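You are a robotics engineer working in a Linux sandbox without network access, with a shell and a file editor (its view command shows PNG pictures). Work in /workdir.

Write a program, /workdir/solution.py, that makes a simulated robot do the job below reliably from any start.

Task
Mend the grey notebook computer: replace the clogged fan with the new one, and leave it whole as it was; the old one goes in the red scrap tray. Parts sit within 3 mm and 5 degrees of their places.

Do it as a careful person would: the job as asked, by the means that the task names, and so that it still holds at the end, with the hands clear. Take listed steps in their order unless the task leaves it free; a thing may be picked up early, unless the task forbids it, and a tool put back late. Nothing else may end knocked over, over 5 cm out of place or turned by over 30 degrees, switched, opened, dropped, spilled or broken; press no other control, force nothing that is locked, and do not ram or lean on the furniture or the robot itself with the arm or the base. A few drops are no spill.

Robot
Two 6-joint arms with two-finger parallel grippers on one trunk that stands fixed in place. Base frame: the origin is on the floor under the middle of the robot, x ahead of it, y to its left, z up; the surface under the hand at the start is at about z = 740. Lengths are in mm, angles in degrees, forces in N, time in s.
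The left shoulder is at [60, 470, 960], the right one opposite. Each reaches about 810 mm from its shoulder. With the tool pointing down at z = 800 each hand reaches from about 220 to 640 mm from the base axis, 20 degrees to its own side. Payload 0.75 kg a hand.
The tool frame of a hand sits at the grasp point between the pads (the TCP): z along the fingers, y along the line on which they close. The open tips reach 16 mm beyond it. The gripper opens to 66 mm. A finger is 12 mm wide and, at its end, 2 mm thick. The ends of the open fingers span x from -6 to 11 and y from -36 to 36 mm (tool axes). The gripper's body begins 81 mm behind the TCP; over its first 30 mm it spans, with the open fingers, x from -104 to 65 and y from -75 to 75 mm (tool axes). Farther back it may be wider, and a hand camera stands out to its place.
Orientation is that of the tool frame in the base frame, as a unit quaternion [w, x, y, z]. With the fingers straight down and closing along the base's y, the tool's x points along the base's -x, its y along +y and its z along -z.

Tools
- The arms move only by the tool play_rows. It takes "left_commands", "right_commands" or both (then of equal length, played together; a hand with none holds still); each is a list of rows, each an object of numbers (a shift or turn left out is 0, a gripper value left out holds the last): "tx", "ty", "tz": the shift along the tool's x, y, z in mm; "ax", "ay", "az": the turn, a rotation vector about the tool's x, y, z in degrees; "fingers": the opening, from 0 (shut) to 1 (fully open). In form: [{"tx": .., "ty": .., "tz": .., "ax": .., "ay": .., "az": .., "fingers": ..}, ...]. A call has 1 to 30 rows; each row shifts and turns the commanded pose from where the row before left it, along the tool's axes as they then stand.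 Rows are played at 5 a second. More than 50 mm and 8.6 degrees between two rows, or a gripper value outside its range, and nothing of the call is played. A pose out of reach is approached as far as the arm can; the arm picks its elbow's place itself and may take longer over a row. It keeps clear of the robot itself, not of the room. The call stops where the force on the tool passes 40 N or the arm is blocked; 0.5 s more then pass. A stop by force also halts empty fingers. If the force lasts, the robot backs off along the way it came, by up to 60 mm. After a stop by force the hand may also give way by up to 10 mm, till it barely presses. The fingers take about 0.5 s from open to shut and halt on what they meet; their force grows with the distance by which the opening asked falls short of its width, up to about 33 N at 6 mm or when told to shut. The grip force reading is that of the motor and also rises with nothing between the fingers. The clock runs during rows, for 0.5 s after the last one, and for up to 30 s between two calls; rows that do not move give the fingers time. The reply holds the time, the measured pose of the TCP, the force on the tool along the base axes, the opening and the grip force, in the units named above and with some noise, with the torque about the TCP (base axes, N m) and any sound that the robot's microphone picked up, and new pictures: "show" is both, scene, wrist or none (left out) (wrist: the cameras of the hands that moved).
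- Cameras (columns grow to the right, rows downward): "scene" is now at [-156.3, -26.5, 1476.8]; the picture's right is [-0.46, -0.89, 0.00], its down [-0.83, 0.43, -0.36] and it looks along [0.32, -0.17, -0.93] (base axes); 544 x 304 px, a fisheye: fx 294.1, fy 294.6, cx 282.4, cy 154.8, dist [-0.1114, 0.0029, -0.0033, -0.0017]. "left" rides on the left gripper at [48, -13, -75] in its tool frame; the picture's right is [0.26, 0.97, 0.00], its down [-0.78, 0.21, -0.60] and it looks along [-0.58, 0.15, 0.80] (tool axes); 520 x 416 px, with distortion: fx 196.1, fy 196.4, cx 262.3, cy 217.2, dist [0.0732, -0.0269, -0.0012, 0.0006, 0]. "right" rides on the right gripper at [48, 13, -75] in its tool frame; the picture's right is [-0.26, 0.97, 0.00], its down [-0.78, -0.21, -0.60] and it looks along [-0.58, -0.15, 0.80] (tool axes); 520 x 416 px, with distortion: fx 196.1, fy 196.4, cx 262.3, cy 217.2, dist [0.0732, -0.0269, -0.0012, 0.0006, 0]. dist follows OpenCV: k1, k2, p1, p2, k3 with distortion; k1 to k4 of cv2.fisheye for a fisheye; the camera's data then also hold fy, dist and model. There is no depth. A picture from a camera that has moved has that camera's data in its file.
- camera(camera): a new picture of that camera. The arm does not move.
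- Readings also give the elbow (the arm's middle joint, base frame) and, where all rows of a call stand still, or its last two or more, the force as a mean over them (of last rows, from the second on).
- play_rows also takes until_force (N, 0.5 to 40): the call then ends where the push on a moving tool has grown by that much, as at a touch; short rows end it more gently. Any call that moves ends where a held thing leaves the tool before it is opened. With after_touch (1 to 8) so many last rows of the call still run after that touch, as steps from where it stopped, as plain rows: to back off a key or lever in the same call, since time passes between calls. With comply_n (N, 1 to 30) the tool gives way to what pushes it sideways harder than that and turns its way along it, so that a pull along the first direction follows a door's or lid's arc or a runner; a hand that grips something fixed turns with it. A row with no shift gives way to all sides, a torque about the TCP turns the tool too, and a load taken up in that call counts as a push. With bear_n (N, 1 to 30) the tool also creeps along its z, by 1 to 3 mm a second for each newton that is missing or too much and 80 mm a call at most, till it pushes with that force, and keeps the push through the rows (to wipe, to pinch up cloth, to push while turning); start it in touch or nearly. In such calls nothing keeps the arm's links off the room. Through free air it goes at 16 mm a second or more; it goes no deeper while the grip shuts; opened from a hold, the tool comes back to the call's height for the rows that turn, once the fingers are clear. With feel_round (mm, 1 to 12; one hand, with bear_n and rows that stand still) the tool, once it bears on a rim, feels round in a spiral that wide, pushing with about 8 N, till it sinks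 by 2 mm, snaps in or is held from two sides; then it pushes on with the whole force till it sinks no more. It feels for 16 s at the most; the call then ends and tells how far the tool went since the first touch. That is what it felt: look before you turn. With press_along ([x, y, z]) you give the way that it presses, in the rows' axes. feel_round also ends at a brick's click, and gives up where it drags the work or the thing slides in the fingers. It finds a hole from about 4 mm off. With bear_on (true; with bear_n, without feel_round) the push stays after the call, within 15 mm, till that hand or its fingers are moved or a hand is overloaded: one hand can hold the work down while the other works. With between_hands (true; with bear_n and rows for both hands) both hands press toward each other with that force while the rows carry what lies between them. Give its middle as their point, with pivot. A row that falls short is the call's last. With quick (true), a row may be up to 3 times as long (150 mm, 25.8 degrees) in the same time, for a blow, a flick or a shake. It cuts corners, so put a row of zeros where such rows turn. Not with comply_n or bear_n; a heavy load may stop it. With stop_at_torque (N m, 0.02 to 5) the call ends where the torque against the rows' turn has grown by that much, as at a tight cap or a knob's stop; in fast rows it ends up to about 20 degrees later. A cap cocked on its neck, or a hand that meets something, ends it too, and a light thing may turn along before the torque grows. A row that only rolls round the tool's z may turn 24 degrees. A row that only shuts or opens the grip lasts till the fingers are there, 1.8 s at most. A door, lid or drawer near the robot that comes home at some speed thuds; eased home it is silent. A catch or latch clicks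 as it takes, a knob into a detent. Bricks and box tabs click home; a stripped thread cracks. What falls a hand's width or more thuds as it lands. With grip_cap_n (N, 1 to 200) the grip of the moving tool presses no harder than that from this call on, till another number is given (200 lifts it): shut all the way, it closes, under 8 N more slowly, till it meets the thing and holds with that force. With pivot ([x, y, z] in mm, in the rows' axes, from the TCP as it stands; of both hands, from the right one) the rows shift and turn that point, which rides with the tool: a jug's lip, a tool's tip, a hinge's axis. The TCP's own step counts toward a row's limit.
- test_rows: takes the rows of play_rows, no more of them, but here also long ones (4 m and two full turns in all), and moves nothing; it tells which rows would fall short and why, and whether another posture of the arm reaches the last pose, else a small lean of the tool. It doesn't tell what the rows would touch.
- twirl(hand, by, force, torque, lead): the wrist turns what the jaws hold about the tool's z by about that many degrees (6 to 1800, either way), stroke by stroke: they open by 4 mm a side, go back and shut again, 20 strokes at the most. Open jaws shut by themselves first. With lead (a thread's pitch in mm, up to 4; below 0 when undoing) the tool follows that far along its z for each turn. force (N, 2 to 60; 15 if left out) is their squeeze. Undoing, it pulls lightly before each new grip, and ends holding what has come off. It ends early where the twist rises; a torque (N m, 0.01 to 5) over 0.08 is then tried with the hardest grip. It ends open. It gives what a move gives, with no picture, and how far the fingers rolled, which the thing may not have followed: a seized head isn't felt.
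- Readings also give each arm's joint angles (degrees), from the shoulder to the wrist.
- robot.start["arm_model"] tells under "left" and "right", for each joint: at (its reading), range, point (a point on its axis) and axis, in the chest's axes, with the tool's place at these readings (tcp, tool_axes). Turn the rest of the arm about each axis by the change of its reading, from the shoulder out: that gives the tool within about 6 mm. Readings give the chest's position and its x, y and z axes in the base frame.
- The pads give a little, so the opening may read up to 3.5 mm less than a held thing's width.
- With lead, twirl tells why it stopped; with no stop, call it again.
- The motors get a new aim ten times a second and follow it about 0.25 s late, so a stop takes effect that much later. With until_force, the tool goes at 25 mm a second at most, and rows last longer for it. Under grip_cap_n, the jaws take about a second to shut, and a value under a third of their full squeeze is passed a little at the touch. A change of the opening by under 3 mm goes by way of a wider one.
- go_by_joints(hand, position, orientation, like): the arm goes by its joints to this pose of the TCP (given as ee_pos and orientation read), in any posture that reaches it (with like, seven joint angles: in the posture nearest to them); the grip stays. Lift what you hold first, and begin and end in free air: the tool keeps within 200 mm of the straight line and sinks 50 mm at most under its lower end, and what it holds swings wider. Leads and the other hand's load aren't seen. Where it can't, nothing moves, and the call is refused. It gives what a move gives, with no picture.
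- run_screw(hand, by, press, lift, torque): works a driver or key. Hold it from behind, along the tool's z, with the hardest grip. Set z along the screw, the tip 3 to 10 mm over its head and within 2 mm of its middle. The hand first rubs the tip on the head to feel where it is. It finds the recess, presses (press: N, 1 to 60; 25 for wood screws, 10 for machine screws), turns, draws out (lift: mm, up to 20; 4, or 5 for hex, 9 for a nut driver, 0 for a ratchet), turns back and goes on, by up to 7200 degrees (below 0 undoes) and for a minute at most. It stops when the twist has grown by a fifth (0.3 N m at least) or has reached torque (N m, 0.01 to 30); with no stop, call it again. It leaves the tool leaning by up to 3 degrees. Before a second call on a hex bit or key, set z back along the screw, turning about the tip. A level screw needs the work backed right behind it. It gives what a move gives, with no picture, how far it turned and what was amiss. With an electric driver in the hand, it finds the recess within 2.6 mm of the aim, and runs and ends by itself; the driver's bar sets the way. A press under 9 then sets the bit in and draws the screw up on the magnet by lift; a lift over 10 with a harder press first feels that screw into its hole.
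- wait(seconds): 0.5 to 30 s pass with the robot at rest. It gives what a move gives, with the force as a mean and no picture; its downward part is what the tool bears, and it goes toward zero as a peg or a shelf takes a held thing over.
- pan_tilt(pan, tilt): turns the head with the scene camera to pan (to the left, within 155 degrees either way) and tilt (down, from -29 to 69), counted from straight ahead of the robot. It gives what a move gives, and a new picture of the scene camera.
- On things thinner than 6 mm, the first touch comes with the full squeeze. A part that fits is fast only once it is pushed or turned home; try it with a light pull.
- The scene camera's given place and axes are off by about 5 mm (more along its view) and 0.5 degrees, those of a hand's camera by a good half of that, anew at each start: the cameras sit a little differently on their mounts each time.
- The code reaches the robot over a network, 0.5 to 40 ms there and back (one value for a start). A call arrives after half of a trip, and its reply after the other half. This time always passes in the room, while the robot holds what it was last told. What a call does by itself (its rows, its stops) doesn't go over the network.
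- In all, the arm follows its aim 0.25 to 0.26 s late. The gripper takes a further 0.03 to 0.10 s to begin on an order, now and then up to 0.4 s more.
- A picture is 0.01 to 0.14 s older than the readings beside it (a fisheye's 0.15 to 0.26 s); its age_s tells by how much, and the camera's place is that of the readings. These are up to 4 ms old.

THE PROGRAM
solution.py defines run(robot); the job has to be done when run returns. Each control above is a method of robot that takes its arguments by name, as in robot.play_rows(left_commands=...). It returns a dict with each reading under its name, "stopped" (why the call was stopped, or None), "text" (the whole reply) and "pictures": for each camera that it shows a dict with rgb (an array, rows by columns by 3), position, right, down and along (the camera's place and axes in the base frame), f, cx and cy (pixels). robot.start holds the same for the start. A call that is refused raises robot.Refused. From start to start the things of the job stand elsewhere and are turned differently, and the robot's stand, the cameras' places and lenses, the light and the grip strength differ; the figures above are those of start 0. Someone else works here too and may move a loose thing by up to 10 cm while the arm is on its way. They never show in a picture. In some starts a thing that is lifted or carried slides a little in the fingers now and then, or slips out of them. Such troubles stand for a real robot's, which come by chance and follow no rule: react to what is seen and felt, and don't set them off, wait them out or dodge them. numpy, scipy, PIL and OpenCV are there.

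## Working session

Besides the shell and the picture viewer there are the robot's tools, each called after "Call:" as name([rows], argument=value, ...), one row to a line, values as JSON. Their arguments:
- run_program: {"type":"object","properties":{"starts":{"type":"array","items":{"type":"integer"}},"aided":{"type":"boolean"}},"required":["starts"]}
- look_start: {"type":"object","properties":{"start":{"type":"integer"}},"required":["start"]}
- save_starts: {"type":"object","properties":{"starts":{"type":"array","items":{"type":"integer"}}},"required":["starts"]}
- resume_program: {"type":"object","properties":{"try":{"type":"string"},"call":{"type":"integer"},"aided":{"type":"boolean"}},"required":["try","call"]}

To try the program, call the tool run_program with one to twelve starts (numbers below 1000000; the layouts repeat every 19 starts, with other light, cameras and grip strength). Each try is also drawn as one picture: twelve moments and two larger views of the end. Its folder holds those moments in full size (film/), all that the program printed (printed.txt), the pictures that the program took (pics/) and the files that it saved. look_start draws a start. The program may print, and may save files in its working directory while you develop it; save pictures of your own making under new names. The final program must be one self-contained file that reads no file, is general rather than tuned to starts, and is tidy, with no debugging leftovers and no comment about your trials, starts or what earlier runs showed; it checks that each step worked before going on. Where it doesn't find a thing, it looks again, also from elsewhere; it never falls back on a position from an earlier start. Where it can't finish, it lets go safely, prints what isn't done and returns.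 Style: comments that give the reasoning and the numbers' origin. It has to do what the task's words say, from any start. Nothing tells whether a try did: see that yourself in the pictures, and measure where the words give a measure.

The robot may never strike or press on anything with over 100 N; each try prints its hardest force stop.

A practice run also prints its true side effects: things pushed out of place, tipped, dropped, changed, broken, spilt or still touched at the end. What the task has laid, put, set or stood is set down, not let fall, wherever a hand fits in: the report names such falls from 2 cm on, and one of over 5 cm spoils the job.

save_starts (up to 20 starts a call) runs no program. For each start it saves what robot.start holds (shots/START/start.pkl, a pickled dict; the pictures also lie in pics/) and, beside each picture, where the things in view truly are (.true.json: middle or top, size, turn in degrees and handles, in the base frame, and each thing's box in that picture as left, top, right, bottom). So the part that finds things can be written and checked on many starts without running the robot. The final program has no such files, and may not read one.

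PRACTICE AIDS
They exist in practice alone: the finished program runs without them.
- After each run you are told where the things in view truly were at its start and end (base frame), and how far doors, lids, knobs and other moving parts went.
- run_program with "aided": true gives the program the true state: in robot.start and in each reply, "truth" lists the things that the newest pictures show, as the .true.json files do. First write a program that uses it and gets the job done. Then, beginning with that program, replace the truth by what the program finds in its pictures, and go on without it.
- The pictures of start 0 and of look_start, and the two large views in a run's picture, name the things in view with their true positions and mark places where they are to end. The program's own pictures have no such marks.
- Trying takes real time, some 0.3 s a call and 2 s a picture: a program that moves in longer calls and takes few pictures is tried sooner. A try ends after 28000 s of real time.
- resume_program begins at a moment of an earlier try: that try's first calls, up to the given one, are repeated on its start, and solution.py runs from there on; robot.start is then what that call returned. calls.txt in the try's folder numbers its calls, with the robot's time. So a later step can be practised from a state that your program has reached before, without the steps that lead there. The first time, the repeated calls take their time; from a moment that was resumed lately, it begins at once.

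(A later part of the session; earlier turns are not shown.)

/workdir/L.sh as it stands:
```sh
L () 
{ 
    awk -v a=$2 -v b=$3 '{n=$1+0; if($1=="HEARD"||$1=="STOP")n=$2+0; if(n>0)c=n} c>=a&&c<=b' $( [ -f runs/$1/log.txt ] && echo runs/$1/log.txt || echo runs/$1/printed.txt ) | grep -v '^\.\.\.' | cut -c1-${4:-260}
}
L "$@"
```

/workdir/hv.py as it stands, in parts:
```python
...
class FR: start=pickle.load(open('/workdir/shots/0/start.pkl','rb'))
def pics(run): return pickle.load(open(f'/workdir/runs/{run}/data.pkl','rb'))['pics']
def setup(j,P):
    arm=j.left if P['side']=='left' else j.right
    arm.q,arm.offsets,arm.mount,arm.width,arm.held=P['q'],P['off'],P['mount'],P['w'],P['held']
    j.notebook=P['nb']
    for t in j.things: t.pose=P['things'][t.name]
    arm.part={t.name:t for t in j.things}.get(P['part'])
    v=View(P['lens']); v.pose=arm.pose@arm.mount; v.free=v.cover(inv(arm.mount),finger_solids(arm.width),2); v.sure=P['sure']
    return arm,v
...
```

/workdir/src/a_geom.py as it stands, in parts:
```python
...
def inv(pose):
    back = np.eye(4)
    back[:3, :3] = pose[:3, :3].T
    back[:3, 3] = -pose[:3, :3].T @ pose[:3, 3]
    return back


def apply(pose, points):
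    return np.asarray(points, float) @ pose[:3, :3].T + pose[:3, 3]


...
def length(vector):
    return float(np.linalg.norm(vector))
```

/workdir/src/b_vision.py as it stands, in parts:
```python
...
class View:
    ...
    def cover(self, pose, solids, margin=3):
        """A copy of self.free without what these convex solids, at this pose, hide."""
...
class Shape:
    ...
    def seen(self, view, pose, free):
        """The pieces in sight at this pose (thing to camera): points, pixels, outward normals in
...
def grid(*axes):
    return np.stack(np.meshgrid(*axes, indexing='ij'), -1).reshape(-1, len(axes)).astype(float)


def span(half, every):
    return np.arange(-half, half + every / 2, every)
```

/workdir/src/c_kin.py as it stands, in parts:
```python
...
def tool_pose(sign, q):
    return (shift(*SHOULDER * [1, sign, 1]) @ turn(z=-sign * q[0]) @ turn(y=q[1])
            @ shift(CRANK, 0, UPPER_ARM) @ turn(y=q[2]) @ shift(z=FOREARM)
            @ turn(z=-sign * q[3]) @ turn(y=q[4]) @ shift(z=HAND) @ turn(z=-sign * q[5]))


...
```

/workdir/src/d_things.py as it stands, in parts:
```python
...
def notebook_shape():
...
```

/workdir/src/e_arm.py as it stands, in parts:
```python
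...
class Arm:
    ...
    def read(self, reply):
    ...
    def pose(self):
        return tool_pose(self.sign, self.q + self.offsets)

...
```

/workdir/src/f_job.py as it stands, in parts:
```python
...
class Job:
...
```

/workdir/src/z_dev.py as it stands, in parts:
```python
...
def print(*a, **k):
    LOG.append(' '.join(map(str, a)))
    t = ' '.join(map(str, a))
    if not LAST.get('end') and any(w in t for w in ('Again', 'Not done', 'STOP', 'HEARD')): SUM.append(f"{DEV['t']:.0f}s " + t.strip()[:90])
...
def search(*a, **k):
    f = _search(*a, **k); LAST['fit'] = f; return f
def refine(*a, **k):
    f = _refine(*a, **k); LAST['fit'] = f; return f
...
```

```bash
cd /workdir; ./L.sh 018_start35 233 260 330; echo; ./L.sh 018_start33 212 262 330
```

```text
 233   362s TAKE left fan clamp at [349.6 460.3 738.5  -1.8  -0.3  89.6] grip yaw -90 lean 0
 237   369s  look#33 left [352.  461.3 819.6] share 0.96 n 28 UNSURE [ 0.15  0.1  -0.2  -0.39 -0.55 -0.84]
 237   369s   see fan clamp True share 1.00 n 62 [est-true [ 3.  -1.  -1.9] yaw -0.6 tilt 2.8/0 true(nb) [-41. 234. -33.]]
 239   371s  look#34 left [356.  457.6 775.8] share 0.00 n 1 UNSURE [ 0.15  0.1  -0.2  -0.39 -0.55 -0.84]
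 239   371s   see fan clamp True share 1.00 n 62 [est-true [ 3.2 -0.5 -2.1] yaw -0.8 tilt 3.1/0 true(nb) [-41. 234. -33.]]
 244   376s   lower left None end [-0.2  0.4  0.2] rot [-0.1  0.3  0.3] | (0.3 1.0 11.3 2) (1.6 1.1 8.5 3) (1.4 0.1 4.7 2) (0.6 -0.7 2.5 3) (-0.2 0.4 0.2 4)
 245   378s   fingers left 0 -> 9.1
 246   380s SEAT fan clamp
 249   386s  look#35 left [417.2 147.2 810.8] share 0.97 n 143 sure [ 0.45  0.07 -0.09 -0.63 -0.75 -0.49]
 249   386s   held True fan clamp share 0.95 n 39 [ 0.9 -0.  -4.4  0.3 -0.1  0. ] [est-true [ 0.1  0.1 -0.4] yaw 0.3 tilt 0.6/0 true(nb) [ 25. -74.  24.]]
 251   388s  look#36 left [418.8 144.1 794.3] share 0.97 n 122 sure [ 0.52  0.05 -0.06 -0.85 -0.85 -0.21]
 251   388s   held True fan clamp share 0.92 n 39 [ 0.1 -0.1 -0.6  0.2  0.3 -0.1] [est-true [-0.2  0.   0.6] yaw -0.2 tilt 0.3/0 true(nb) [ 27. -77.   7.]]
Again: the fan clamp has slid too far in the fingers
 255   394s LAY left fan clamp [332.  150.6 778.    0.    0.    0.2]
 257   398s  look#37 left [330.5 147.6 811.3] share 0.92 n 104 sure [ 0.59  0.13 -0.38 -0.69 -0.52 -0.39]
 257   398s   held True fan clamp share 0.95 n 39 [-0.6  0.2  2.8  0.1 -1.2  0.5] [est-true [ 0.6 -1.4 -0.2] yaw -0.4 tilt 1.0/1 true(nb) [-62. -72.  22.]]

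 212   312s TAKE left fan clamp at [351.  400.1 739.   -1.6  -1.2  89.4] grip yaw -90 lean 0
 216   319s  look#29 left [354.9 398.5 820.3] share 0.94 n 52 sure [-1.88 -0.13  0.15  4.62  0.23 -1.45]
 216   319s   see fan clamp True share 1.00 n 62 [est-true [-0.3  2.  -1.9] yaw -0.6 tilt 2.1/0 true(nb) [ 11. 225. -33.]]
 218   320s  look#30 left [351.4 399.8 776.1] share 0.00 n 5 UNSURE [-1.88 -0.13  0.15  4.62  0.23 -1.45]
 218   320s   see fan clamp True share 0.98 n 62 [est-true [ 0.5  2.3 -2.3] yaw -0.7 tilt 2.6/0 true(nb) [ 11. 225. -33.]]
 224   326s   lower left None end [ 0.2 -0.  -0. ] rot [ 0.1 -0.1  0. ] | (0.8 -0.5 11.7 2) (1.3 -0.3 8.4 2) (-0.2 0.1 5.6 2) (-0.7 -0.5 1.7 2) (0.2 -0.0 -0.0 3)
 225   328s   fingers left 0 -> 8.6
 226   330s SEAT fan clamp
 229   336s  look#31 left [370.6  95.5 813.6] share 0.99 n 139 sure [-1.7   0.16 -0.25  4.39  0.24 -1.12]
 229   336s   held True fan clamp share 0.95 n 38 [ 1.6 -0.1 -3.4  0.4 -0.3 -0.2] [est-true [-0.   0.1 -0.5] yaw -0.4 tilt 0.3/1 true(nb) [ 29. -72.  26.]]
 231   338s  look#32 left [368.6  90.5 796.1] share 0.98 n 121 sure [-1.64  0.25 -0.43  4.23  0.46 -1.14]
 231   338s   held True fan clamp share 0.95 n 39 [ 0.1 -0.1 -0.4  0.2  0.2  0. ] [est-true [-0.1 -0.8  0.4] yaw -0.1 tilt 0.1/0 true(nb) [ 27. -76.   8.]]
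 239   346s    press [368.3  91.8 778.9] [ 1.1 -2.5 16.3]
 239   346s   lower left None end [-0.4 -0.5  0.2] rot [-0.1 -0.3 -0.4] | (0.5 -0.5 11.2 2) (-0.0 -0.1 8.4 2) (-0.7 0.1 6.0 2) (-0.5 -0.1 3.3 2) (-0.3 -0.0 1.6 2) (-0.3 -0.2 1.1 4) (-0.4 -0.6 0.3 9) (-0.4 -0.5 0.2 16)
 240   347s    press [368.3  91.8 778.9] [ 1.2 -1.5 19.1]
 241   348s    press [368.3  91.8 778.9] [ 0.3 -1.1 19.8]
 242   348s    press [368.3  91.8 778.9] [ 1.9 -2.7 24.3]
 243   350s    relax [368.3  91.9 779.1] [ 1.9 -2.7 24.3] [-0.7  0.7  2.2]
 245   351s  look#33 left [368.1  93.9 790.2] share 0.97 n 115 sure [-1.63  0.16 -0.33  4.16  0.4  -1.05]
 245   351s   held True fan clamp share 0.95 n 38 [-0.3  0.1  0.6  0.2 -0.8  0.3] [est-true [-0.5 -0.6 -0.1] yaw -0.4 tilt 0.4/1 true(nb) [ 27. -73.   2.]]
   HEARD 257 snap
 257   362s   lower left None end [-0.1 -0.5  0.4] rot [ 0.3  0.3 -0.1] | (0.3 -0.5 13.5 1) (-0.1 -0.2 12.1 2) (-0.3 0.1 11.3 1) (0.2 -1.1 9.1 2) (0.3 -1.2 8.7 1) (-0.2 -0.6 7.5 2) (-0.5 0.0 5.4 3) (-0.5 0.0 5.2 2) (-0.4 -0.3 3.7 0) (-0.3 -0.3 1.6 2) (-0.3 -0.4 1.4 4) (-0.1 -0.5 0.4 5)
 257   362s    relax [368.5  91.9 779.7] [-2.2  1.3  3.6] [-4.7  5.3  4.8]
 258   364s   fingers left 32 -> 31.8
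 260   366s  look#34 left [367.8  94.4 797.6] share 1.00 n 102 sure [-1.65  0.21 -0.35  4.26  0.33 -1.12]
 260   366s   see fan clamp True share 1.00 n 62 [est-true [ 0.2 -0.7 -0.7] yaw -0.2 tilt 1.4/0 true(nb) [ 27. -75.  -9.]]
 262   366s TAKE left service hatch at [348.8 519.6 739.9  -0.3  -0.1   0.3] grip yaw 90 lean 0
```

```bash
cd /workdir; for d in runs/018_* runs/016_*; do echo -n "${d#runs/}: "; grep -E "see fan clamp|held True fan clamp|TAKE left fan clamp" $d/log.txt | sed -E 's/.*TAKE.*grip yaw (-?[0-9]+) lean (-?[0-9]+).*/|T\1,\2/; s/.*see fan clamp.*est-true \[ *([^ ]+) +([^ ]+) +([^] ]+) *\].*/s\3/; s/.*held True.*n [0-9]+ \[ *([^ ]+) +([^ ]+) +([^ ]+) .*/H\3/' | tr '\n' ' '; echo; done
```

```text
018_start25: |T-90,0 s-1.3 s-1.6 H-0.9 s-1.8 |T-90,0 s-2.7 s-3.7 H-2.9 H-0.4 s-0.7 
018_start33: |T-90,0 s-0.9 s-0.9 H-0.4 s-1. |T-90,0 s-1.9 s-2.3 H-3.4 H-0.4 H0.6 s-0.7 
018_start34: |T-90,10 s-0.6 s0.7 H-0.2 s0.3 |T90,0 s0.5 s-0.2 H-2.5 H-0.1 s0.7 
018_start35: |T-90,0 s-0.5 s-0.9 H-0.7 s-1.6 |T-90,0 s-1.9 s-2.1 H-4.4 H-0.6 H2.8 s-1.5 |T-90,0 s-2. s-3. H-3.5 H-0.9 s-0.4 
018_start36: |T-90,0 s-0.6 s-0.6 H1.5 s-1.9 |T-90,0 s-1.1 s-2.4 H-2.9 H-0.7 s-0.2 
018_start37: |T-90,0 s-0.7 s-0.3 H-0.8 s-1.4 |T-90,0 s-1.7 s-1. H-3.3 H-0.3 s-0.2 s0. |T-90,0 s-0.6 s-0.5 H-0.9 H-0.5 s-0.4 
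018_start38: |T-90,0 s-0.5 s-0.7 H-0.2 s-1.3 |T-90,0 s-1.9 s-1.5 H-2.1 H-0.7 s-0.6 
018_start39: |T-90,0 s-0.2 s-0.4 H-0.3 s-1.5 |T-90,0 s-1.7 s-2.6 H-3.2 H-1. H-0.1 s-1. s-0.7 |T-90,0 s-0.8 s-1.3 H-1.2 H-0.5 s-0.1 
018_start40: |T-90,0 s-0.2 s-0.5 H0.6 s-1.4 |T-90,0 s-1.8 s-1.7 H-3.7 H-0.9 H2.4 s-1.4 |T-90,0 s-2.3 s-1.7 H-2.5 H-0.1 s-0.7 
018_start41: |T-90,0 s-0.5 s-0.7 H-0.5 s-1.5 |T-90,0 s-1.6 s-2.2 H-2.7 H-0.5 s-0.7 
018_start42: |T-90,0 s-1.3 s-1.3 H-0.6 s-2. |T-90,0 s-1.4 s-2.4 H-3.3 H-0.3 s-1.2 
018_start43: |T-90,0 s-1.2 s-1. H-0.5 s-2.1 |T-90,0 s-2.6 s-2.4 H-1.8 H-0.6 s-1.2 
016_start20: |T90,0 s-0.8 s-0.8 H-0.1 s-1.5 |T90,0 s-2.4 s-2.9 H-1.4 H0.1 s-0.5 
016_start22: |T90,0 s-0.6 s-1.4 H-0.4 s-1.5 |T90,0 s-2.9 s-2.9 s-2.9 s-5.7 |T90,0 s-2.1 s-1.9 H-1.6 s-0.7 |T-90,0 s-0.9 s-2.4 H-1.6 H-0.6 H-0.1 s-0.6 
016_start23: |T90,0 s-0.7 s-1.2 H-0.4 s-0.8 |T90,0 s-1.2 s-1.4 H-2. H0.2 s-0.4 
016_start24: |T90,0 s-0.2 s-0.8 H0.1 s-2.1 |T90,0 s-2.2 s-2.4 H-1.4 H0.5 s0.4 
016_start25: |T-90,0 s-0.8 s-1.4 H-1.4 s-2.6 
016_start26: |T90,0 s-0.7 s-0.7 H0.5 s-1.5 |T90,0 s-1.9 s-2.9 H-3.9 H-1.2 H0.8 s-1.9 |T-90,0 s-0.8 s-2.1 H-2.5 H-0.3 s-0.4 
016_start27: |T90,0 s-0.7 s-1.1 H-0.3 s-0.9 |T90,0 s-1.6 s-2.1 H-2.4 H1.5 H-2. s-0.3 s-0.4 |T-90,0 s-1. s-1.9 H-2. H-0.5 s-1.1 
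016_start28: |T90,0 s-0.5 s-0.9 H-0.2 s0.4 |T90,0 s-0.6 s-0.9 H-1.6 H0.1 s-0.2 
016_start29: |T90,0 s-0.8 s-0.8 H1.3 s-1.1 |T90,0 s-2.3 s-2.6 H-0.6 H0.4 s-0.3 
016_start30: |T90,0 s-0.8 s-1. H-0.8 s-2. |T90,0 s-3.3 s-4.2 H-2.8 H-0.5 s-1.7 s-0.4 |T-90,0 s-1.1 s-1.2 H-0.9 H-0.4 s-0.3 
016_start31: |T90,0 s-0.7 s-0.8 H-0.3 s0.1 |T90,0 s-0.3 s-1.1 H-2.1 H-0. s-0. 
016_start32: |T90,0 s-0.8 s-1.1 H-0.3 s-2.3 |T90,0 s-2.2 s-3.4 H-2.6 H-0.2 s0.1 
```

```bash
cd /workdir; for p in "new fan" "service hatch" "clogged fan"; do echo "## $p"; for d in runs/018_* runs/016_*; do echo -n "${d#runs/}: "; grep -E "see $p|held True $p|TAKE (left|right) $p" $d/log.txt | sed -E 's/.*TAKE (.).* at \[ *[^ ]+ +[^ ]+ +([^ ]+) .*grip yaw (-?[0-9]+) lean (-?[0-9]+).*/|\1@\2,\3,\4/; s/.*see .*est-true \[ *([^ ]+) +([^ ]+) +([^] ]+) *\].*/s\3/; s/.*held True.*n [0-9]+ \[ *([^ ]+) +([^ ]+) +([^ ]+) .*/H\3/' | tr '\n' ' '; echo; done; done | cut -c1-200
```

```text
## new fan
018_start25: |r@739.8,90,0 s1.7 s1.4 H3.6 s1.4 |l@778.9,0,0 s1.1 s1.1 H0.1 H-0.2 s0.9 
018_start33: |r@739.6,0,0 s1.9 s1.9 H0.1 s1.9 |l@779.4,0,0 s1.6 s1.7 H-0.2 H-0.2 s0.9 
018_start34: |r@739.8,0,0 s3.6 s2.1 H0.2 s-0.1 |l@739.4,0,10 s-0.1 s-0.3 H-0.3 H-0.2 s1.1 
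018_start35: |r@739.7,90,30 s3.8 s3.8 s3.8 s1.4 |r@740.9,0,20 s1.2 s1.1 H-0.8 s0.2 |l@739.7,0,0 s-1.3 s-1.5 H0.2 H1.2 s0.8 
018_start36: |r@739.9,90,0 s-0.6 s-0.9 s-0.8 |r@738.7,90,0 s-0.9 s-0.6 H0.3 s1.2 |l@740.7,0,0 s3. s2.3 H5.7 H-0. H-0.7 H0.1 H-0.3 H-0.1 s1. 
018_start37: |r@740.1,90,10 s3.4 s2.9 H0.2 s0.3 |l@739.8,0,0 s0.7 s0.7 H-0.2 H-0.1 s0.8 
018_start38: |r@739.9,0,0 s1. s1.1 H-0.2 s0. |l@739.5,0,0 s-0.5 s-0.4 H5.9 H-0.2 s0.9 
018_start39: |r@740.,90,0 s1.3 s1.4 H0.2 s1.6 |l@779.1,0,0 s1.4 s1.4 H-0.3 H-0.2 s0.9 
018_start40: |l@739.7,0,0 s1.1 s0.5 H0.1 H-0.3 s1. 
018_start41: |l@739.7,0,0 s1.9 s1.4 H-0. H4.7 s0.9 
018_start42: |r@739.8,0,0 s-0.4 s-0.4 s-0.3 s-0.4 |r@739.1,0,0 s-0.2 s-0.4 H-0.3 s-0.5 |l@739.,0,0 s-1.4 s-0.8 H0.2 H-0.3 s0.8 
018_start43: |r@739.8,-90,0 s1.1 s0.3 H0. s0.6 |l@740.1,0,0 s-0.9 s-0.5 H0. H-0.4 s0.9 
016_start20: |r@739.9,90,0 s1.6 s1.2 H5.6 s1.5 |l@779.,0,0 s1.7 s1.6 H1.2 H-0.2 s0.9 
016_start22: |l@739.8,0,0 s1.8 s1.4 H0.3 H-0.3 s0.8 
016_start23: |r@739.7,0,0 s-1. s-1.5 H-0.3 s1.4 |l@778.9,0,0 s1.8 s1.6 H-0.1 H-0.4 s0.9 
016_start24: |r@739.9,90,10 s1.3 s0.7 H0.2 s2. |l@741.6,0,0 s-0.3 s-0.7 H4.6 H-0.3 s0.8 
016_start25: |r@739.8,90,0 s1.4 s1.4 s1.4 s2.5 s1.7 s1.9 s1.5 s1.6 s1.7 s1.7 
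016_start26: |r@739.6,0,0 s2.7 s2.2 H0.2 s1.2 |l@740.7,0,0 s-1.3 s-1. H-0.1 H-0.1 s0.8 
016_start27: |r@739.7,0,0 s1.2 s0.8 H-0.1 s1.3 |l@778.8,0,0 s1.2 s1.2 H-0.3 H-0.3 s0.9 
016_start28: |r@739.7,0,0 s1.1 s1.1 H-0.1 s1.8 |l@741.3,0,0 s0.1 s-0.2 H0.2 H-0.3 s0.5 
016_start29: |r@739.7,0,10 s2.4 s2.4 H0.3 s0.8 |l@740.3,0,0 s-0.1 s-1.2 H5.6 H-0.1 s0.8 
016_start30: |r@739.6,90,10 s1.6 s1.2 H0.1 s1.2 |l@740.7,0,0 s-2.1 s-2.1 H-0. H-0.2 s0.8 
016_start31: |r@739.8,0,0 s1.2 s1.2 H7.3 s1.6 |l@779.1,0,0 s1.8 s1.7 H-0.2 H-0.1 s0.9 
016_start32: |r@739.7,0,0 s1.6 s0.8 H-0.1 s1.8 |l@779.3,0,0 s1.6 s1.6 H0.2 H-0.3 s0.8 
## service hatch
018_start25: |l@775.,90,0 s-1. s-0.9 H-0.9 s-0.3 |l@739.2,90,0 s-0.7 s-0.4 H0.4 H0. s0.2 
018_start33: |l@775.,90,0 s-1.1 s-0.9 H-0.3 s0.4 |l@739.9,90,0 s0.8 s0.5 H-0.9 H-0. s0.2 
018_start34: |l@775.,90,10 s-0.9 s-1. H0.2 s0.9 |l@740.4,90,10 s0.8 s0.6 H-0.8 H0. s-1. 
018_start35: |l@775.,90,0 s-1.1 s-1. H-1.5 s1.5 |l@741.,90,0 s-0.2 s0.5 H-1.3 H-0. s-1. 
018_start36: |l@775.,90,0 s-0.9 s-1. H2.3 s-0.2 |l@739.3,90,0 s0.3 s-0.3 H-0.4 H-0.9 s-1. 
018_start37: |l@775.,90,0 s-1.1 s-1. H-0.9 s0.2 |l@739.7,90,0 s-0.1 s0.4 H-1.5 H-0. s-1.1 
018_start38: |l@775.,90,0 s-0.9 s-1. H-0.1 s-0. |l@739.5,90,0 s0.1 s-0.3 H-0. H0. s-1.1 
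018_start39: |l@775.,90,0 s-0.9 s-1. H-0.2 s-0.6 |l@738.9,90,0 s-0.8 s-1. H-0.5 H-0. s-1.1 
018_start40: |l@775.,90,0 s-0.8 s-1.1 H-0.1 s-1.2 |l@738.3,90,0 s-0.6 s-1.3 H-0.1 H0. s-1.1 
018_start41: |l@775.,90,0 s-0.8 s-1. H0.1 s-0.2 |l@739.3,90,0 s0.2 s-0.4 H5.5 H0. s-1. 
018_start42: |l@775.,90,0 s-1.1 s-0.9 H-1. s1.8 |l@741.3,90,0 s0.5 s0.5 H-0.2 H0. s-0.9 
018_start43: |l@775.,90,0 s-0.9 s-1. H-1.7 s-0.1 |l@739.4,90,0 s-0.7 s-1.2 H-0.7 H-0. s0.2 
016_start20: |l@775.,90,0 s-1.1 s-0.9 H-0.3 s-0. |l@739.5,90,0 s-0.8 s-0.3 s1.8 |l@789.3,-90,0 s0.1 s0. H-0.9 H-0. s0.3 
016_start22: |l@775.,90,0 s-1. s-0.9 H-1.2 s-0.1 |l@739.4,90,0 s1.1 s-0.3 H-0.9 H-0. s0.2 
016_start23: |l@775.,90,0 s-0.7 s-1.1 H-0.1 s0.1 |l@739.6,90,0 s0.4 s-0.2 H0. H-0. s-1. 
016_start24: |l@775.,90,0 s-1.1 s-1.1 H3.7 s-1.3 |l@738.2,90,0 s-1.5 s-1.4 H-1.4 H-0. s-1.1 
016_start25: |l@775.,90,0 s-1. s-0.9 H-0.9 s-0. 
016_start26: |l@775.,90,0 s-1. s-1. H-0.4 s0.6 |l@740.1,90,0 s0.9 s0.5 H0.2 H0. s-0.9 
016_start27: |l@775.,90,0 s-1.4 s-1.1 H-1.3 s0.4 |l@739.9,90,0 s0.6 s0.7 H-1.1 H-0. s-1.1 
016_start28: |l@775.,90,0 s-0.9 s-1. H-1.1 s1.2 |l@740.7,90,0 s1.1 s1. H-1.1 H1. s-1. 
016_start29: |l@775.,90,0 s-0.9 s-1. H-0.8 s0.1 |l@739.6,90,0 s-0.4 s-0.5 H-1.9 H-0. s-1. 
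016_start30: |l@775.,90,0 s-0.9 s-0.9 H0.5 s-0.4 |l@739.1,90,0 s-0.3 s-1.1 H-1.4 H0. s-1. 
016_start31: |l@775.,90,0 s-1.1 s-1. H2.7 s0.6 |l@740.1,90,0 s0.4 s0.6 H-1.2 H-0. s0.3 
016_start32: |l@775.,90,0 s-1. s-1. H-1.2 s-0.8 |l@738.7,90,0 s-0.6 s-0.5 H-0.9 H0. s-0.9 
## clogged fan
018_start25: |r@753.,0,0 s1.9 s1.5 H0.5 s2.9 
018_start33: |l@753.,0,0 s1.2 s1.1 H0.2 s1.4 |r@778.9,0,0 s1.7 s1.7 H-1.2 s2.4 
018_start34: |l@753.,0,10 s2.4 s1.9 H0.2 s-0.1 |r@739.4,0,0 s0.9 s0.4 H-0.5 s3. 
018_start35: |l@753.,0,0 s1.8 s1.5 H0.3 s-1.2 |r@738.3,0,0 s1.9 s1.5 H-0.8 s1.2 
018_start36: |l@753.,0,0 s2.3 s1.8 H0.4 s2.2 |r@741.7,0,0 s-0.9 s-0.9 H-0.6 s-0.1 
018_start37: |l@753.,0,0 s1.4 s1.3 H-0.1 s0.1 |r@739.6,0,0 s2.2 s1.9 H-0.8 s2.6 
018_start38: |l@753.,0,0 s3.4 s2.1 H0.8 s1.5 |r@779.,0,0 s1.1 s1.4 H5.6 s3.7 
018_start39: |l@753.,0,0 s2.4 s1.9 H0.4 s1.2 |r@778.7,0,0 s0.9 s1.3 H-0.8 s1.3 
018_start40: |l@753.,0,0 s3.4 s2.6 H1.9 s0.7 |r@740.2,0,0 s1.2 s1.2 H-0.8 s1. 
018_start41: |l@753.,0,0 s2.7 s1.6 H0.6 s1.3 |r@740.8,0,0 s1.4 s0.9 H-0.7 s1.6 
018_start42: |l@753.,0,0 s1.7 s1.5 H0.1 s-0.5 |r@739.,0,0 s-0.9 s-0.8 H-0.5 s0.7 
018_start43: |l@753.,0,0 s1.7 s1.1 H-0. s1.6 |r@779.1,0,0 s0.9 s1.2 H-0.2 s1. 
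016_start20: |l@753.,0,0 s1.9 s1.4 H0.5 s1.6 |r@779.1,0,0 s1.3 s1.4 H5.2 s1.9 
016_start22: |l@753.,0,0 s2. s1.5 H6.1 s1.2 |r@740.7,0,0 s0.3 s0.4 H-0.1 s0.2 
016_start23: |l@753.,0,0 s2.9 s2.2 H0.8 s1.5 |r@779.,0,0 s1.1 s1.4 H-0.6 s3.2 
016_start24: |l@753.,0,0 s3. s2.2 H0.6 s1.7 |r@779.2,0,0 s1.1 s1.8 H-0.4 s1.3 
016_start25: |r@753.,0,0 s1.9 s1.7 H0.2 s2.8 
016_start26: |l@753.,0,0 s2. s1.5 H-0. s-0. |r@739.5,0,0 s1.3 s1.4 H-0.8 s3.3 
016_start27: |r@753.,0,0 s2.4 s1.9 H-0.4 s0.6 
016_start28: |l@753.,0,0 s2.3 s1.7 H0.5 s0.7 |r@740.2,0,0 s1. s1.1 H-0.1 s0.5 
016_start29: |l@753.,0,0 s2. s1.5 H-0.1 s0.4 |r@739.9,0,0 s1.5 s1.5 H-0.4 s2.6 
016_start30: |l@753.,0,0 s2.2 s1.8 H1. s-1.1 |r@738.4,0,0 s0.8 s1.1 H-0.9 s2.7 
016_start31: |l@753.,0,0 s2. s1.6 H0.7 s1.7 |r@779.2,0,0 s1.5 s1.6 s5.5 s-1.7 |r@743.8,90,0 s1.2 s0.2 H-0.6 s1. 
016_start32: |l@753.,0,0 s2.1 s1.6 H0.7 s1.6 |r@779.1,0,0 s1.1 s1.6 H-0.5 s2.4 
```

```bash
cd /workdir; grep -n "SEAT new fan" runs/018_start36/log.txt; awk '/SEAT new fan/{f=1} f{print} /TAKE left fan clamp/{if(f) exit}' runs/018_start36/log.txt | cut -c1-420
```

```text
106: 217   345s SEAT new fan
 217   345s SEAT new fan
 220   349s  look#29 left [432.8  98.3 809.4] share 0.73 n 113 sure [ 1.13  0.22 -0.21 -2.93  2.07 -1.02]
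 220   349s   held True new fan share 0.95 n 114 [ 0.5  0.   5.7 -0.   2.  -0.2] [est-true [-4.3 -0.3  0.2] yaw -0.2 tilt 1.8/1 true(nb) [ 47. -79.  15.]]
 222   353s  look#30 left [434.6 103.8 800.6] share 0.60 n 103 UNSURE [ 1.13  0.22 -0.21 -2.93  2.07 -1.02]
 222   353s   held True new fan share 0.96 n 114 [ 0.  -0.  -0.  -0.   0.   0.1] [est-true [-4.1  0.4  0.3] yaw 0.4 tilt 0.5/1 true(nb) [ 49. -74.   6.]]
 232   365s    press [433.5 102.1 791.6] [-0.9  2.5  6.1]
 233   366s    press [434.  102.2 790.8] [ 4.7 -2.7  6.9]
 234   367s    press [433.9 102.4 789.7] [ 7.7 -6.4 14.4]
 234   367s   lower left None end [ 1.4 -0.1 14.9] rot [-0.2 -0.4  0.1] | (-0.4 0.1 21.6 2) (-0.7 0.1 20.5 2) (-0.6 -1.4 19.7 2) (-0.6 0.2 19.4 2) (0.1 0.4 19.3 2) (0.7 -0.2 19.1 5) (1.5 -0.8 18.0 7) (1.0 -0.5 16.8 6) (1.5 -0.3 16.0 7) (1.4 -0.1 14.9 14)
 235   368s    relax [433.9 102.4 789.9] [ 7.7 -6.4 14.4] [ 5.3 -5.6  6.7]
 238   370s  look#31 left [432.8 102.3 800.1] share 0.59 n 102 UNSURE [ 1.13  0.22 -0.21 -2.93  2.07 -1.02]
 238   370s   held True new fan share 0.96 n 114 [ 0.4  0.  -0.7 -0.4  8.7  0.2] [est-true [-4.2 -0.2  0.5] yaw -0.1 tilt 8.9/8 true(nb) [ 47. -75.   6.]]
 246   381s    press [431.9 100.8 792.2] [-2.  -0.3  8.2]
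 247   382s    press [431.  102.4 791.3] [-1.9  0.6  7.6]
 248   383s    press [431.  102.5 790.4] [ 2.6 -2.8 10.1]
 248   383s   lower left None end [ 0.4 -0.1 15.9] rot [-0.1 -0.1  0.2] | (0.6 0.0 24.3 1) (-0.5 -0.6 23.9 2) (-0.2 0.5 21.5 1) (-1.7 -0.4 19.0 2) (-0.5 -1.0 18.6 4) (1.2 -2.1 18.1 7) (1.4 -1.8 17.7 8) (0.4 -0.2 16.8 8) (0.4 -0.1 15.9 10)
 249   384s    relax [431.7 103.8 790.6] [ 2.6 -2.8 10.1] [-1.6  1.1 -1.5]
 252   386s  look#32 left [430.7 101.5 803.4] share 0.78 n 90 sure [ 1.19  0.07  0.02 -3.04  1.75 -0.8 ]
 252   386s   held True new fan share 0.98 n 114 [-0.1  0.1  0.1 -0.1  5.7  0.3] [est-true [-3.6 -0.1  0.3] yaw 0.2 tilt 5.3/5 true(nb) [ 47. -76.   9.]]
 263   400s    press [430.4 101.6 791.4] [ 3.8 -3.9  9.9]
 263   400s   lower left None end [ 0.4 -1.  16.8] rot [-0.2 -0.2 -0.7] | (0.6 0.2 20.5 -3) (-0.9 1.2 18.6 -4) (-0.4 0.7 20.2 -0) (1.1 -0.9 21.3 1) (-1.2 0.2 18.8 1) (0.5 -1.4 17.9 2) (1.7 -0.6 18.2 -2) (1.7 -0.2 18.0 2) (-1.2 1.4 18.2 3) (0.2 -0.8 17.9 8) (0.4 -1.0 16.8 10)
 264   401s    relax [430.5 101.5 791.5] [ 3.8 -3.9  9.9] [ 4.2 -5.7  5.2]
 267   403s  look#33 left [432.9 103.4 800.5] share 1.00 n 83 sure [ 0.69  0.37 -0.6  -2.72  1.61 -1.47]
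 267   403s   held True new fan share 0.96 n 114 [ 0.2 -0.  -0.3 -0.   3.   0. ] [est-true [ 0.9 -0.1  0.6] yaw -0.3 tilt 2.9/2 true(nb) [ 46. -74.   6.]]
 273   412s    press [427.1 103.8 792.2] [ 1.8 -4.8  7.7]
 274   413s    press [427.1 103.8 792.1] [ 5.  -6.7 10.1]
 274   413s   lower left None end [ 0.1  1.2 17.8] rot [-0.3 -0.   0.4] | (0.1 0.0 22.8 -4) (-0.7 0.4 21.4 2) (0.4 -0.9 20.6 1) (0.1 1.1 18.0 7) (0.0 1.2 17.8 8) (0.1 1.2 17.8 10)
 275   414s    relax [426.9 103.8 792.4] [ 5.  -6.7 10.1] [ 2.3 -2.4  1.8]
 278   416s  look#34 left [428.9 101.9 802. ] share 1.00 n 90 sure [ 0.68  0.42 -0.77 -2.48  1.85 -1.83]
 278   416s   held True new fan share 0.98 n 114 [ 0.1  0.  -0.1 -0.   0.5 -0.1] [est-true [0.5 0.3 0.3] yaw -0.0 tilt 0.9/0 true(nb) [ 43. -76.   8.]]
 300   438s    press [428.6 103.  774.1] [-2.8  3.7  9.1]
 301   439s    press [428.7 103.  773.9] [ 1.8 -1.7 12.5]
 301   439s   lower left None end [ 0.5 -0.9 -0.3] rot [-0.4 -0.2 -0.5] | (-0.1 0.1 22.6 0) (1.0 -1.9 24.1 1) (0.3 0.2 22.3 1) (0.3 0.5 21.3 2) (0.2 0.8 19.7 1) (-0.1 1.2 19.0 3) (0.1 -1.0 17.1 2) (0.1 -1.1 14.8 3) (0.3 -1.1 13.8 2) (0.2 -1.3 12.9 3) (0.5 -1.2 11.7 2) (0.2 -1.1 10.1 2) (0.4 -1.3 8.4 2) (0.3 -0.9 7.4 3) (0.4 -0.7 5.3 2) (0.3 -0.6 4.3 2) (0.2 -0.8 2.5 3) (0.5 -0.9 1.0 1) (0.5 -1.0 0.8 6) (0.6 -1.0 0.7 
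 302   440s    relax [428.7 102.9 774.2] [ 1.8 -1.7 12.5] [0.9 0.9 4.1]
 303   441s   fingers left 66 -> 66.0
 305   443s  look#35 left [427.5 102.3 794.6] share 0.98 n 94 sure [ 0.73  0.43 -0.77 -2.73  1.89 -1.54]
 305   443s   see new fan True share 0.96 n 114 [est-true [ 0.9 -0.2  1. ] yaw -0.3 tilt 0.8/0 true(nb) [ 42. -75. -20.]]
 307   443s TAKE left fan clamp at [350.4 419.9 738.1  -1.5  -0.7  90.3] grip yaw -90 lean 0
```

```bash
cd /workdir; cat hv.py | head -60; grep -h "look#" runs/01[568]_*/log.txt | sed -E 's/.*share ([0-9.]+) n ([0-9]+) (\w+).*/\1 \2 \3/' | awk '$2>=40{b=int($1*20)/20; h[b]++} END{for(k in h) print k, h[k]}' | sort -n; grep "look#" runs/01[568]_*/log.txt | awk '{for(i=1;i<=NF;i++) if($i=="share"){s=$(i+1); n=$(i+3)}; if(n>=40 && s<0.85) print}' | cut -c1-160
```

```text
# offline harness: the program's own Job on stored pictures
import pickle,glob,json,time
for f in sorted(glob.glob('/workdir/src/[a-f]_*.py')): exec(open(f).read())
np.set_printoptions(precision=1,suppress=True,linewidth=200)
class FR: start=pickle.load(open('/workdir/shots/0/start.pkl','rb'))
def pics(run): return pickle.load(open(f'/workdir/runs/{run}/data.pkl','rb'))['pics']
def setup(j,P):
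    arm=j.left if P['side']=='left' else j.right
    arm.q,arm.offsets,arm.mount,arm.width,arm.held=P['q'],P['off'],P['mount'],P['w'],P['held']
    j.notebook=P['nb']
    for t in j.things: t.pose=P['things'][t.name]
    arm.part={t.name:t for t in j.things}.get(P['part'])
    v=View(P['lens']); v.pose=arm.pose@arm.mount; v.free=v.cover(inv(arm.mount),finger_solids(arm.width),2); v.sure=P['sure']
    return arm,v
def err(P,name,pose,h):
    t=P['truth'].get({'scrap tray':'red scrap tray'}.get(name,name)); n=P['truth'].get('grey notebook computer')
    if t is None: return None
    mine=apply(inv(P['nb']),apply(pose,[0,0,h/2])); true=np.array(t['centre'])-[n['centre'][0],n['centre'][1],778]
    return np.r_[mine-true,(yaw_of(inv(P['nb'])@pose)-90-t['yaw']+90)%180-90,tilt_of(pose),t['tilt']],true
RUNS=sorted(x.split('/')[-1] for x in glob.glob('/workdir/runs/01[34]_*'))
0.55 1
0.6 1
0.7 2
0.75 7
0.8 32
0.85 59
0.9 172
0.95 440
1 274
runs/015_start10/log.txt:   7    19s  look#0 right [302.3  45.1 885.5] share 0.84 n 408 sure [-0.62  2.25 -4.76  1.63  0.85 -2.19]
runs/015_start10/log.txt: 180   280s  look#25 left [295.4  -1.1 777.1] share 0.78 n 41 sure [ 0.45  0.43 -0.65 -2.85  2.32 -0.11]
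runs/015_start11/log.txt:   7    18s  look#0 right [339.3  13.6 882.6] share 0.84 n 437 sure [-0.67 -0.4   0.43  1.03 -0.62  0.64]
runs/015_start11/log.txt: 115   188s  look#15 left [294.9 -12.  781.5] share 0.80 n 71 sure [-0.57  0.45 -0.2  -0.34  0.66  0.81]
runs/015_start11/log.txt: 212   313s  look#28 left [293.   -6.5 777.1] share 0.79 n 71 sure [-0.58  0.56 -0.2  -0.48  0.69  0.65]
runs/015_start14/log.txt: 182   288s  look#25 left [269.3 -57.9 777.9] share 0.84 n 76 sure [-1.69  0.11  0.18  3.48 -0.09 -0.98]
runs/015_start15/log.txt: 110   185s  look#15 left [265.7 -68.  782.8] share 0.84 n 157 sure [ 0.86 -0.18  0.4  -1.93 -1.52  2.13]
runs/015_start15/log.txt: 119   201s  look#17 right [266.1 -67.8 776.6] share 0.81 n 97 sure [-0.29 -0.56  0.56  1.35 -0.6   3.08]
runs/015_start15/log.txt: 188   299s  look#25 left [267.9 -64.2 778.3] share 0.84 n 166 sure [ 0.99 -0.12  0.2  -1.92 -1.36  2.31]
runs/015_start17/log.txt:   7    18s  look#0 right [336.   -9.1 884.9] share 0.81 n 421 sure [-0.08  1.13 -2.41  1.01  2.19 -3.03]
runs/015_start17/log.txt: 113   185s  look#15 left [267.4 -57.2 780.7] share 0.81 n 62 sure [ 0.88  0.09 -0.22 -3.03  1.56 -0.99]
runs/015_start17/log.txt: 191   293s  look#25 left [265.7 -55.6 779.2] share 0.78 n 65 sure [ 0.85  0.02 -0.32 -2.88  1.64 -1.  ]
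runs/015_start18/log.txt: 108   185s  look#15 left [266.4 -14.1 779.8] share 0.84 n 182 sure [ 1.43 -0.38  0.67 -2.08 -1.87  0.86]
runs/015_start18/log.txt: 115   199s  look#16 right [269.9 -14.9 821.8] share 0.82 n 88 sure [-2.16 -0.36  0.07  4.27  2.56 -0.77]
runs/015_start18/log.txt: 117   202s  look#17 right [265.2 -14.9 779. ] share 0.82 n 87 sure [-2.06 -0.46  0.37  4.18  2.4  -0.71]
runs/015_start18/log.txt: 171   269s  look#22 right [271.6 -15.  816.9] share 0.84 n 62 sure [-2.22 -0.43  0.24  4.38  2.45 -1.13]
runs/015_start18/log.txt: 185   284s  look#23 right [267.7 -16.7 779.5] share 0.83 n 84 sure [-2.17 -0.5   0.45  4.4   2.37 -1.15]
runs/015_start18/log.txt: 194   299s  look#25 left [269.8 -17.2 778.6] share 0.84 n 171 sure [ 1.46 -0.51  0.87 -2.01 -2.13  0.9 ]
runs/015_start19/log.txt: 214   329s  look#28 left [269.6 -60.4 779.8] share 0.84 n 76 sure [-0.33  0.32 -0.09 -0.8   0.12 -1.55]
runs/015_start21/log.txt:   7    19s  look#0 right [292.9  50.6 880. ] share 0.77 n 456 sure [ 0.25  4.17 -7.44 -2.45  2.89 -1.76]
runs/015_start7/log.txt: 105   178s  look#15 left [270.5 -61.7 781. ] share 0.79 n 62 sure [-1.05  0.22 -0.22  1.49  0.51  0.47]
runs/015_start7/log.txt: 181   285s  look#25 left [270.  -59.7 777.9] share 0.81 n 69 sure [-1.03  0.22 -0.09  1.37  0.47  0.52]
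runs/016_start24/log.txt: 189   281s  look#25 left [268.5 -52.2 774.1] share 0.80 n 66 sure [ 1.59  0.07  0.86 -4.86 -1.21  5.08]
runs/016_start26/log.txt:   7    16s  look#0 right [300.6 -13.5 886.8] share 0.83 n 418 sure [-0.72 -0.24 -0.11  1.8  -1.25 -1.19]
runs/016_start26/log.txt: 105   177s  look#15 left [268.2 -59.7 780.1] share 0.83 n 77 sure [-1.29  0.19 -0.1   1.34  0.25  0.9 ]
runs/016_start26/log.txt: 182   286s  look#25 left [270.3 -58.4 777.5] share 0.83 n 77 sure [-1.26  0.22 -0.06  1.25  0.24  0.81]
runs/016_start27/log.txt:   7    16s  look#0 right [290.7 -78.9 887.3] share 0.84 n 430 sure [ 0.83  3.33 -5.41  0.08  3.32  3.13]
runs/016_start29/log.txt: 106   177s  look#15 left [292.   -2.2 781.9] share 0.73 n 48 sure [ 0.58  0.48 -0.73 -2.73  2.48  0.01]
runs/016_start29/log.txt: 184   284s  look#25 left [293.   -0.9 776.6] share 0.77 n 44 sure [ 0.72  0.49 -0.55 -3.16  2.52 -0.06]
runs/016_start30/log.txt: 104   176s  look#15 left [293.3  -3.2 778.7] share 0.84 n 74 sure [-0.64  0.53  0.03 -0.63  0.48  0.79]
runs/016_start30/log.txt: 184   284s  look#25 left [296.3  -1.  776.9] share 0.83 n 76 sure [-0.63  0.5   0.15 -0.85  0.44  0.66]
runs/018_start34/log.txt: 109   181s  look#15 left [266.6  -0.9 777.1] share 0.82 n 332 sure [ 0.93  0.38 -0.65 -2.06 -0.86  2.9 ]
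runs/018_start36/log.txt: 107   182s  look#15 left [271.1 -59.6 782.4] share 0.81 n 58 sure [ 0.98  0.14 -0.43 -2.82  2.09 -1.31]
runs/018_start36/log.txt: 210   335s  look#28 left [263.2 -51.7 778.8] share 0.81 n 70 sure [ 1.06  0.09 -0.44 -2.8   2.19 -1.28]
runs/018_start36/log.txt: 220   349s  look#29 left [432.8  98.3 809.4] share 0.73 n 113 sure [ 1.13  0.22 -0.21 -2.93  2.07 -1.02]
runs/018_start36/log.txt: 222   353s  look#30 left [434.6 103.8 800.6] share 0.60 n 103 UNSURE [ 1.13  0.22 -0.21 -2.93  2.07 -1.02]
runs/018_start36/log.txt: 238   370s  look#31 left [432.8 102.3 800.1] share 0.59 n 102 UNSURE [ 1.13  0.22 -0.21 -2.93  2.07 -1.02]
runs/018_start36/log.txt: 252   386s  look#32 left [430.7 101.5 803.4] share 0.78 n 90 sure [ 1.19  0.07  0.02 -3.04  1.75 -0.8 ]
runs/018_start37/log.txt: 113   194s  look#16 right [269.2 -21.8 820.6] share 0.83 n 78 sure [-2.22 -0.57  0.46  3.89  2.48 -1.31]
runs/018_start37/log.txt: 115   196s  look#17 right [268.1 -23.6 779.5] share 0.80 n 79 sure [-2.12 -0.74  0.82  3.74  2.25 -1.16]
runs/018_start37/log.txt: 185   292s  look#25 left [274.  -42.1 779.8] share 0.80 n 104 sure [ 1.53 -0.08  0.01 -2.25 -1.45  1.6 ]
runs/018_start38/log.txt: 186   297s  look#25 left [266.9 -51.9 777.8] share 0.82 n 78 sure [-0.09  0.02  0.52 -0.8  -0.1  -1.32]
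runs/018_start39/log.txt:   7    18s  look#0 right [301.3 -56.3 887.1] share 0.81 n 442 sure [-1.46  1.37 -2.5   2.78  1.6  -4.74]
```

```bash
cd /workdir; cat > t17.py <<'E'
exec(open('hv.py').read())
j=Job(FR)
Ps=pics('018_start36')
for i in (29,30,31,32):
    P=Ps[i]; prev=[p for p in Ps[:i] if p['side']=='left'][-1]
    arm,view=setup(j,P); arm.offsets=prev['off']
    free = view.cover(inv(arm.pose @ arm.mount), [apply(t.pose, t.corners) for t in j.things if t.pose is not None])
    def pose_of(d): return inv(tool_pose(arm.sign, arm.q + arm.offsets + d) @ arm.mount) @ j.notebook
    print(i,arm.offsets, 'truth approx',Ps[35]['off'])
    f=refine(view,j.notebook_shape,pose_of,[.5]*6,free); print(' refine',f.values,f.count,round(f.share,2))
    f=refine(view,j.notebook_shape,pose_of,[.5]*6,free,Ps[35]['off']-arm.offsets); print(' from truth',f.values,f.count,round(f.share,2))
    for s in (.5,1,2):
        t=time.time()
        trials = np.random.default_rng(0).normal(size=(3000, 6)) * [0.6, 0.3, 0.3, 1, 0.8, 1] * s
        f=search(view,j.notebook_shape,pose_of,[s]*6,free,trials); print(' search',s,f.values,f.count,round(f.share,2),round(time.time()-t,2))
    if i==30:
        im=np.ascontiguousarray(cv2.resize(P['lens']['rgb'],None,fx=2,fy=2))
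        pts,at,nrm,se,pl=j.notebook_shape.seen(view,pose_of(np.zeros(6)),free)
        for a,s_ in zip(at,se): cv2.circle(im,tuple(np.round(a*2+.5).astype(int)),2,(255,0,0) if s_ else (255,255,0),-1)
        cv2.imwrite('pics/v.png',im[...,::-1])
E
python t17.py
```

```text
29 [ 1.1  0.1 -0.4 -2.8  2.2 -1.3] truth approx [ 0.7  0.4 -0.8 -2.7  1.9 -1.5]
 refine [ 0.1  0.1  0.2 -0.2 -0.1  0.3] 113 0.72
 from truth [-0.3  0.5 -0.4 -0.1 -0.2 -0.1] 101 0.98
 search 0.5 [ 0.1  0.1  0.2 -0.1 -0.1  0.3] 113 0.73 1.04
 search 1 [-0.2  0.  -0.7 -0.1  1.6  0.1] 132 0.71 0.89
 search 2 [-0.4  0.5 -0.6 -0.  -0.1 -0.1] 101 0.99 1.06
30 [ 1.1  0.2 -0.2 -2.9  2.1 -1. ] truth approx [ 0.7  0.4 -0.8 -2.7  1.9 -1.5]
 refine [-0.  -0.   0.1  0.2 -0.2 -0. ] 104 0.59
 from truth [-0.4  0.3 -0.6  0.1 -0.2 -0.3] 85 0.96
 search 0.5 [ 0.  -0.1  0.2  0.1 -0.2  0.1] 103 0.6 1.39
 search 1 [ 0.4 -0.2  0.4 -0.8 -0.5  0.8] 103 0.6 1.36
 search 2 [ 0.7 -0.8  1.4 -1.8 -1.5  1.7] 91 0.76 1.36
31 [ 1.1  0.2 -0.2 -2.9  2.1 -1. ] truth approx [ 0.7  0.4 -0.8 -2.7  1.9 -1.5]
 refine [ 0.  -0.1  0.2  0.1 -0.2 -0.1] 102 0.58
 from truth [-0.4  0.3 -0.6  0.  -0.2 -0.4] 81 1.0
 search 0.5 [-0.  -0.   0.2  0.1 -0.2 -0.1] 102 0.59 1.32
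 search 1 [-0.4 -0.4 -0.1  0.5  0.9 -0.6] 104 0.76 0.96
 search 2 [-0.5 -1.1  1.2  0.4 -0.5 -0.6] 100 0.81 0.93
32 [ 1.1  0.2 -0.2 -2.9  2.1 -1. ] truth approx [ 0.7  0.4 -0.8 -2.7  1.9 -1.5]
 refine [ 0.  -0.1  0.2 -0.1 -0.3  0.2] 83 0.77
 from truth [-0.4  0.2 -0.4  0.1 -0.3 -0.4] 84 0.99
 search 0.5 [ 0.1 -0.1  0.2 -0.1 -0.3  0.2] 90 0.78 1.22
 search 1 [ 0.1 -0.3  0.5 -0.2 -0.6  0.4] 82 0.77 1.24
 search 2 [-0.4  0.2 -0.5  0.3 -0.3 -0.6] 84 1.0 1.19
```

View /workdir/pics/v.png

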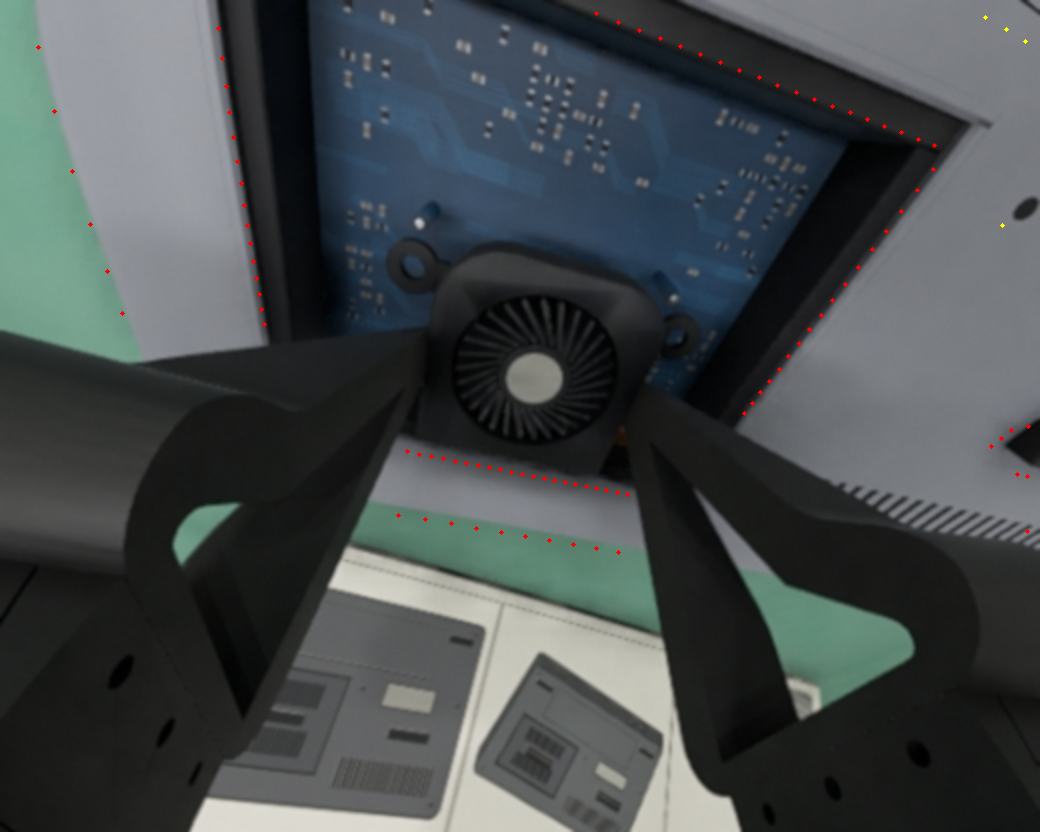

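```bash
cd /workdir; cat > t18.py <<'E'
import sys
exec(open('hv.py').read())
cv2.setNumThreads(1)
j=Job(FR)
half=int(sys.argv[1])
rng=np.random.default_rng(5+half)
runs=sorted(x.split('/')[-1] for x in glob.glob('runs/018_*'))[half::2]
res={}
def S_old(view,pose_of,free,arm,spread=.5):
    trials = np.random.default_rng(0).normal(size=(3000, 6)) * [0.6, 0.3, 0.3, 1, 0.8, 1] * spread
    return search(view,j.notebook_shape,pose_of,[spread]*6,free,trials)
def S_wide(view,pose_of,free,arm,spread=.5):
    trials = np.random.default_rng(0).normal(size=(3000, 6)) * 0.5
    return search(view,j.notebook_shape,pose_of,[spread]*6,free,trials)
def S_three(view,pose_of,free,arm,spread=.5):
    trials = grid(*[span(1.2,.2)]*3,*[[0]]*3)
    return search(view,j.notebook_shape,pose_of,[spread]*6,free,trials)
for run in runs:
    Ps=pics(run)
    cand=[P for P in Ps[4:] if P['sure'] and (P['part'] or rng.random()<.3)]
    for P in cand[::2]:
        arm,view=setup(j,P)
        free = view.cover(inv(arm.pose @ arm.mount), [apply(t.pose, t.corners) for t in j.things if t.pose is not None])
        true=arm.pose
        def pose_of(d): return inv(tool_pose(arm.sign, arm.q + arm.offsets + d) @ arm.mount) @ j.notebook
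        f0=refine(view,j.notebook_shape,pose_of,[.5]*6,free)
        if f0.count<70 or f0.share<.9: continue
        arm.offsets=P['off']+rng.normal(size=6)*[.4,.35,.45,.5,.5,.5]
        e0=length(arm.pose[:3,3]-true[:3,3])
        row={}
        f=refine(view,j.notebook_shape,pose_of,[.5]*6,free); row['refine']=f
        for n,S in (('old',S_old),('wide',S_wide),('three',S_three)):
            row[n]=S(view,pose_of,free,arm) if f.share<.88 else f
        print(run,P['n'],P['part'],f'{e0:.1f}',' '.join(f"{n} {f.share:.2f} {length(tool_pose(arm.sign,arm.q+arm.offsets+f.values)[:3,3]-true[:3,3]):.1f}" for n,f in row.items()),flush=True)
E
(python t18.py 0 > /tmp/o0 & python t18.py 1 > /tmp/o1; wait); cat /tmp/o0 /tmp/o1 > /tmp/o; wc -l /tmp/o; python - <<'E'
import numpy as np
L=[l.split() for l in open('/tmp/o')]
for k,n in enumerate(('refine','old','wide','three')):
    a=np.array([[float(l[-11+3*k]),float(l[-10+3*k])] for l in L])
    bad=a[:,1]>1.5
    print(n,bad.sum(),len(a),'shares of bad',np.sort(a[bad,0])[-12:],'min good',np.sort(a[~bad,0])[:5])
E
```

```text
77 /tmp/o
refine 52 77 shares of bad [0.65 0.65 0.65 0.72 0.73 0.75 0.75 0.75 0.76 0.85 0.88 0.9 ] min good [0.55 0.79 0.82 0.84 0.93]
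old 4 77 shares of bad [0.75 0.88 0.9  1.  ] min good [0.91 0.92 0.93 0.94 0.94]
wide 5 77 shares of bad [0.56 0.86 0.88 0.9  1.  ] min good [0.91 0.92 0.93 0.94 0.94]
three 5 77 shares of bad [0.56 0.85 0.88 0.9  1.  ] min good [0.91 0.92 0.93 0.94 0.94]
```

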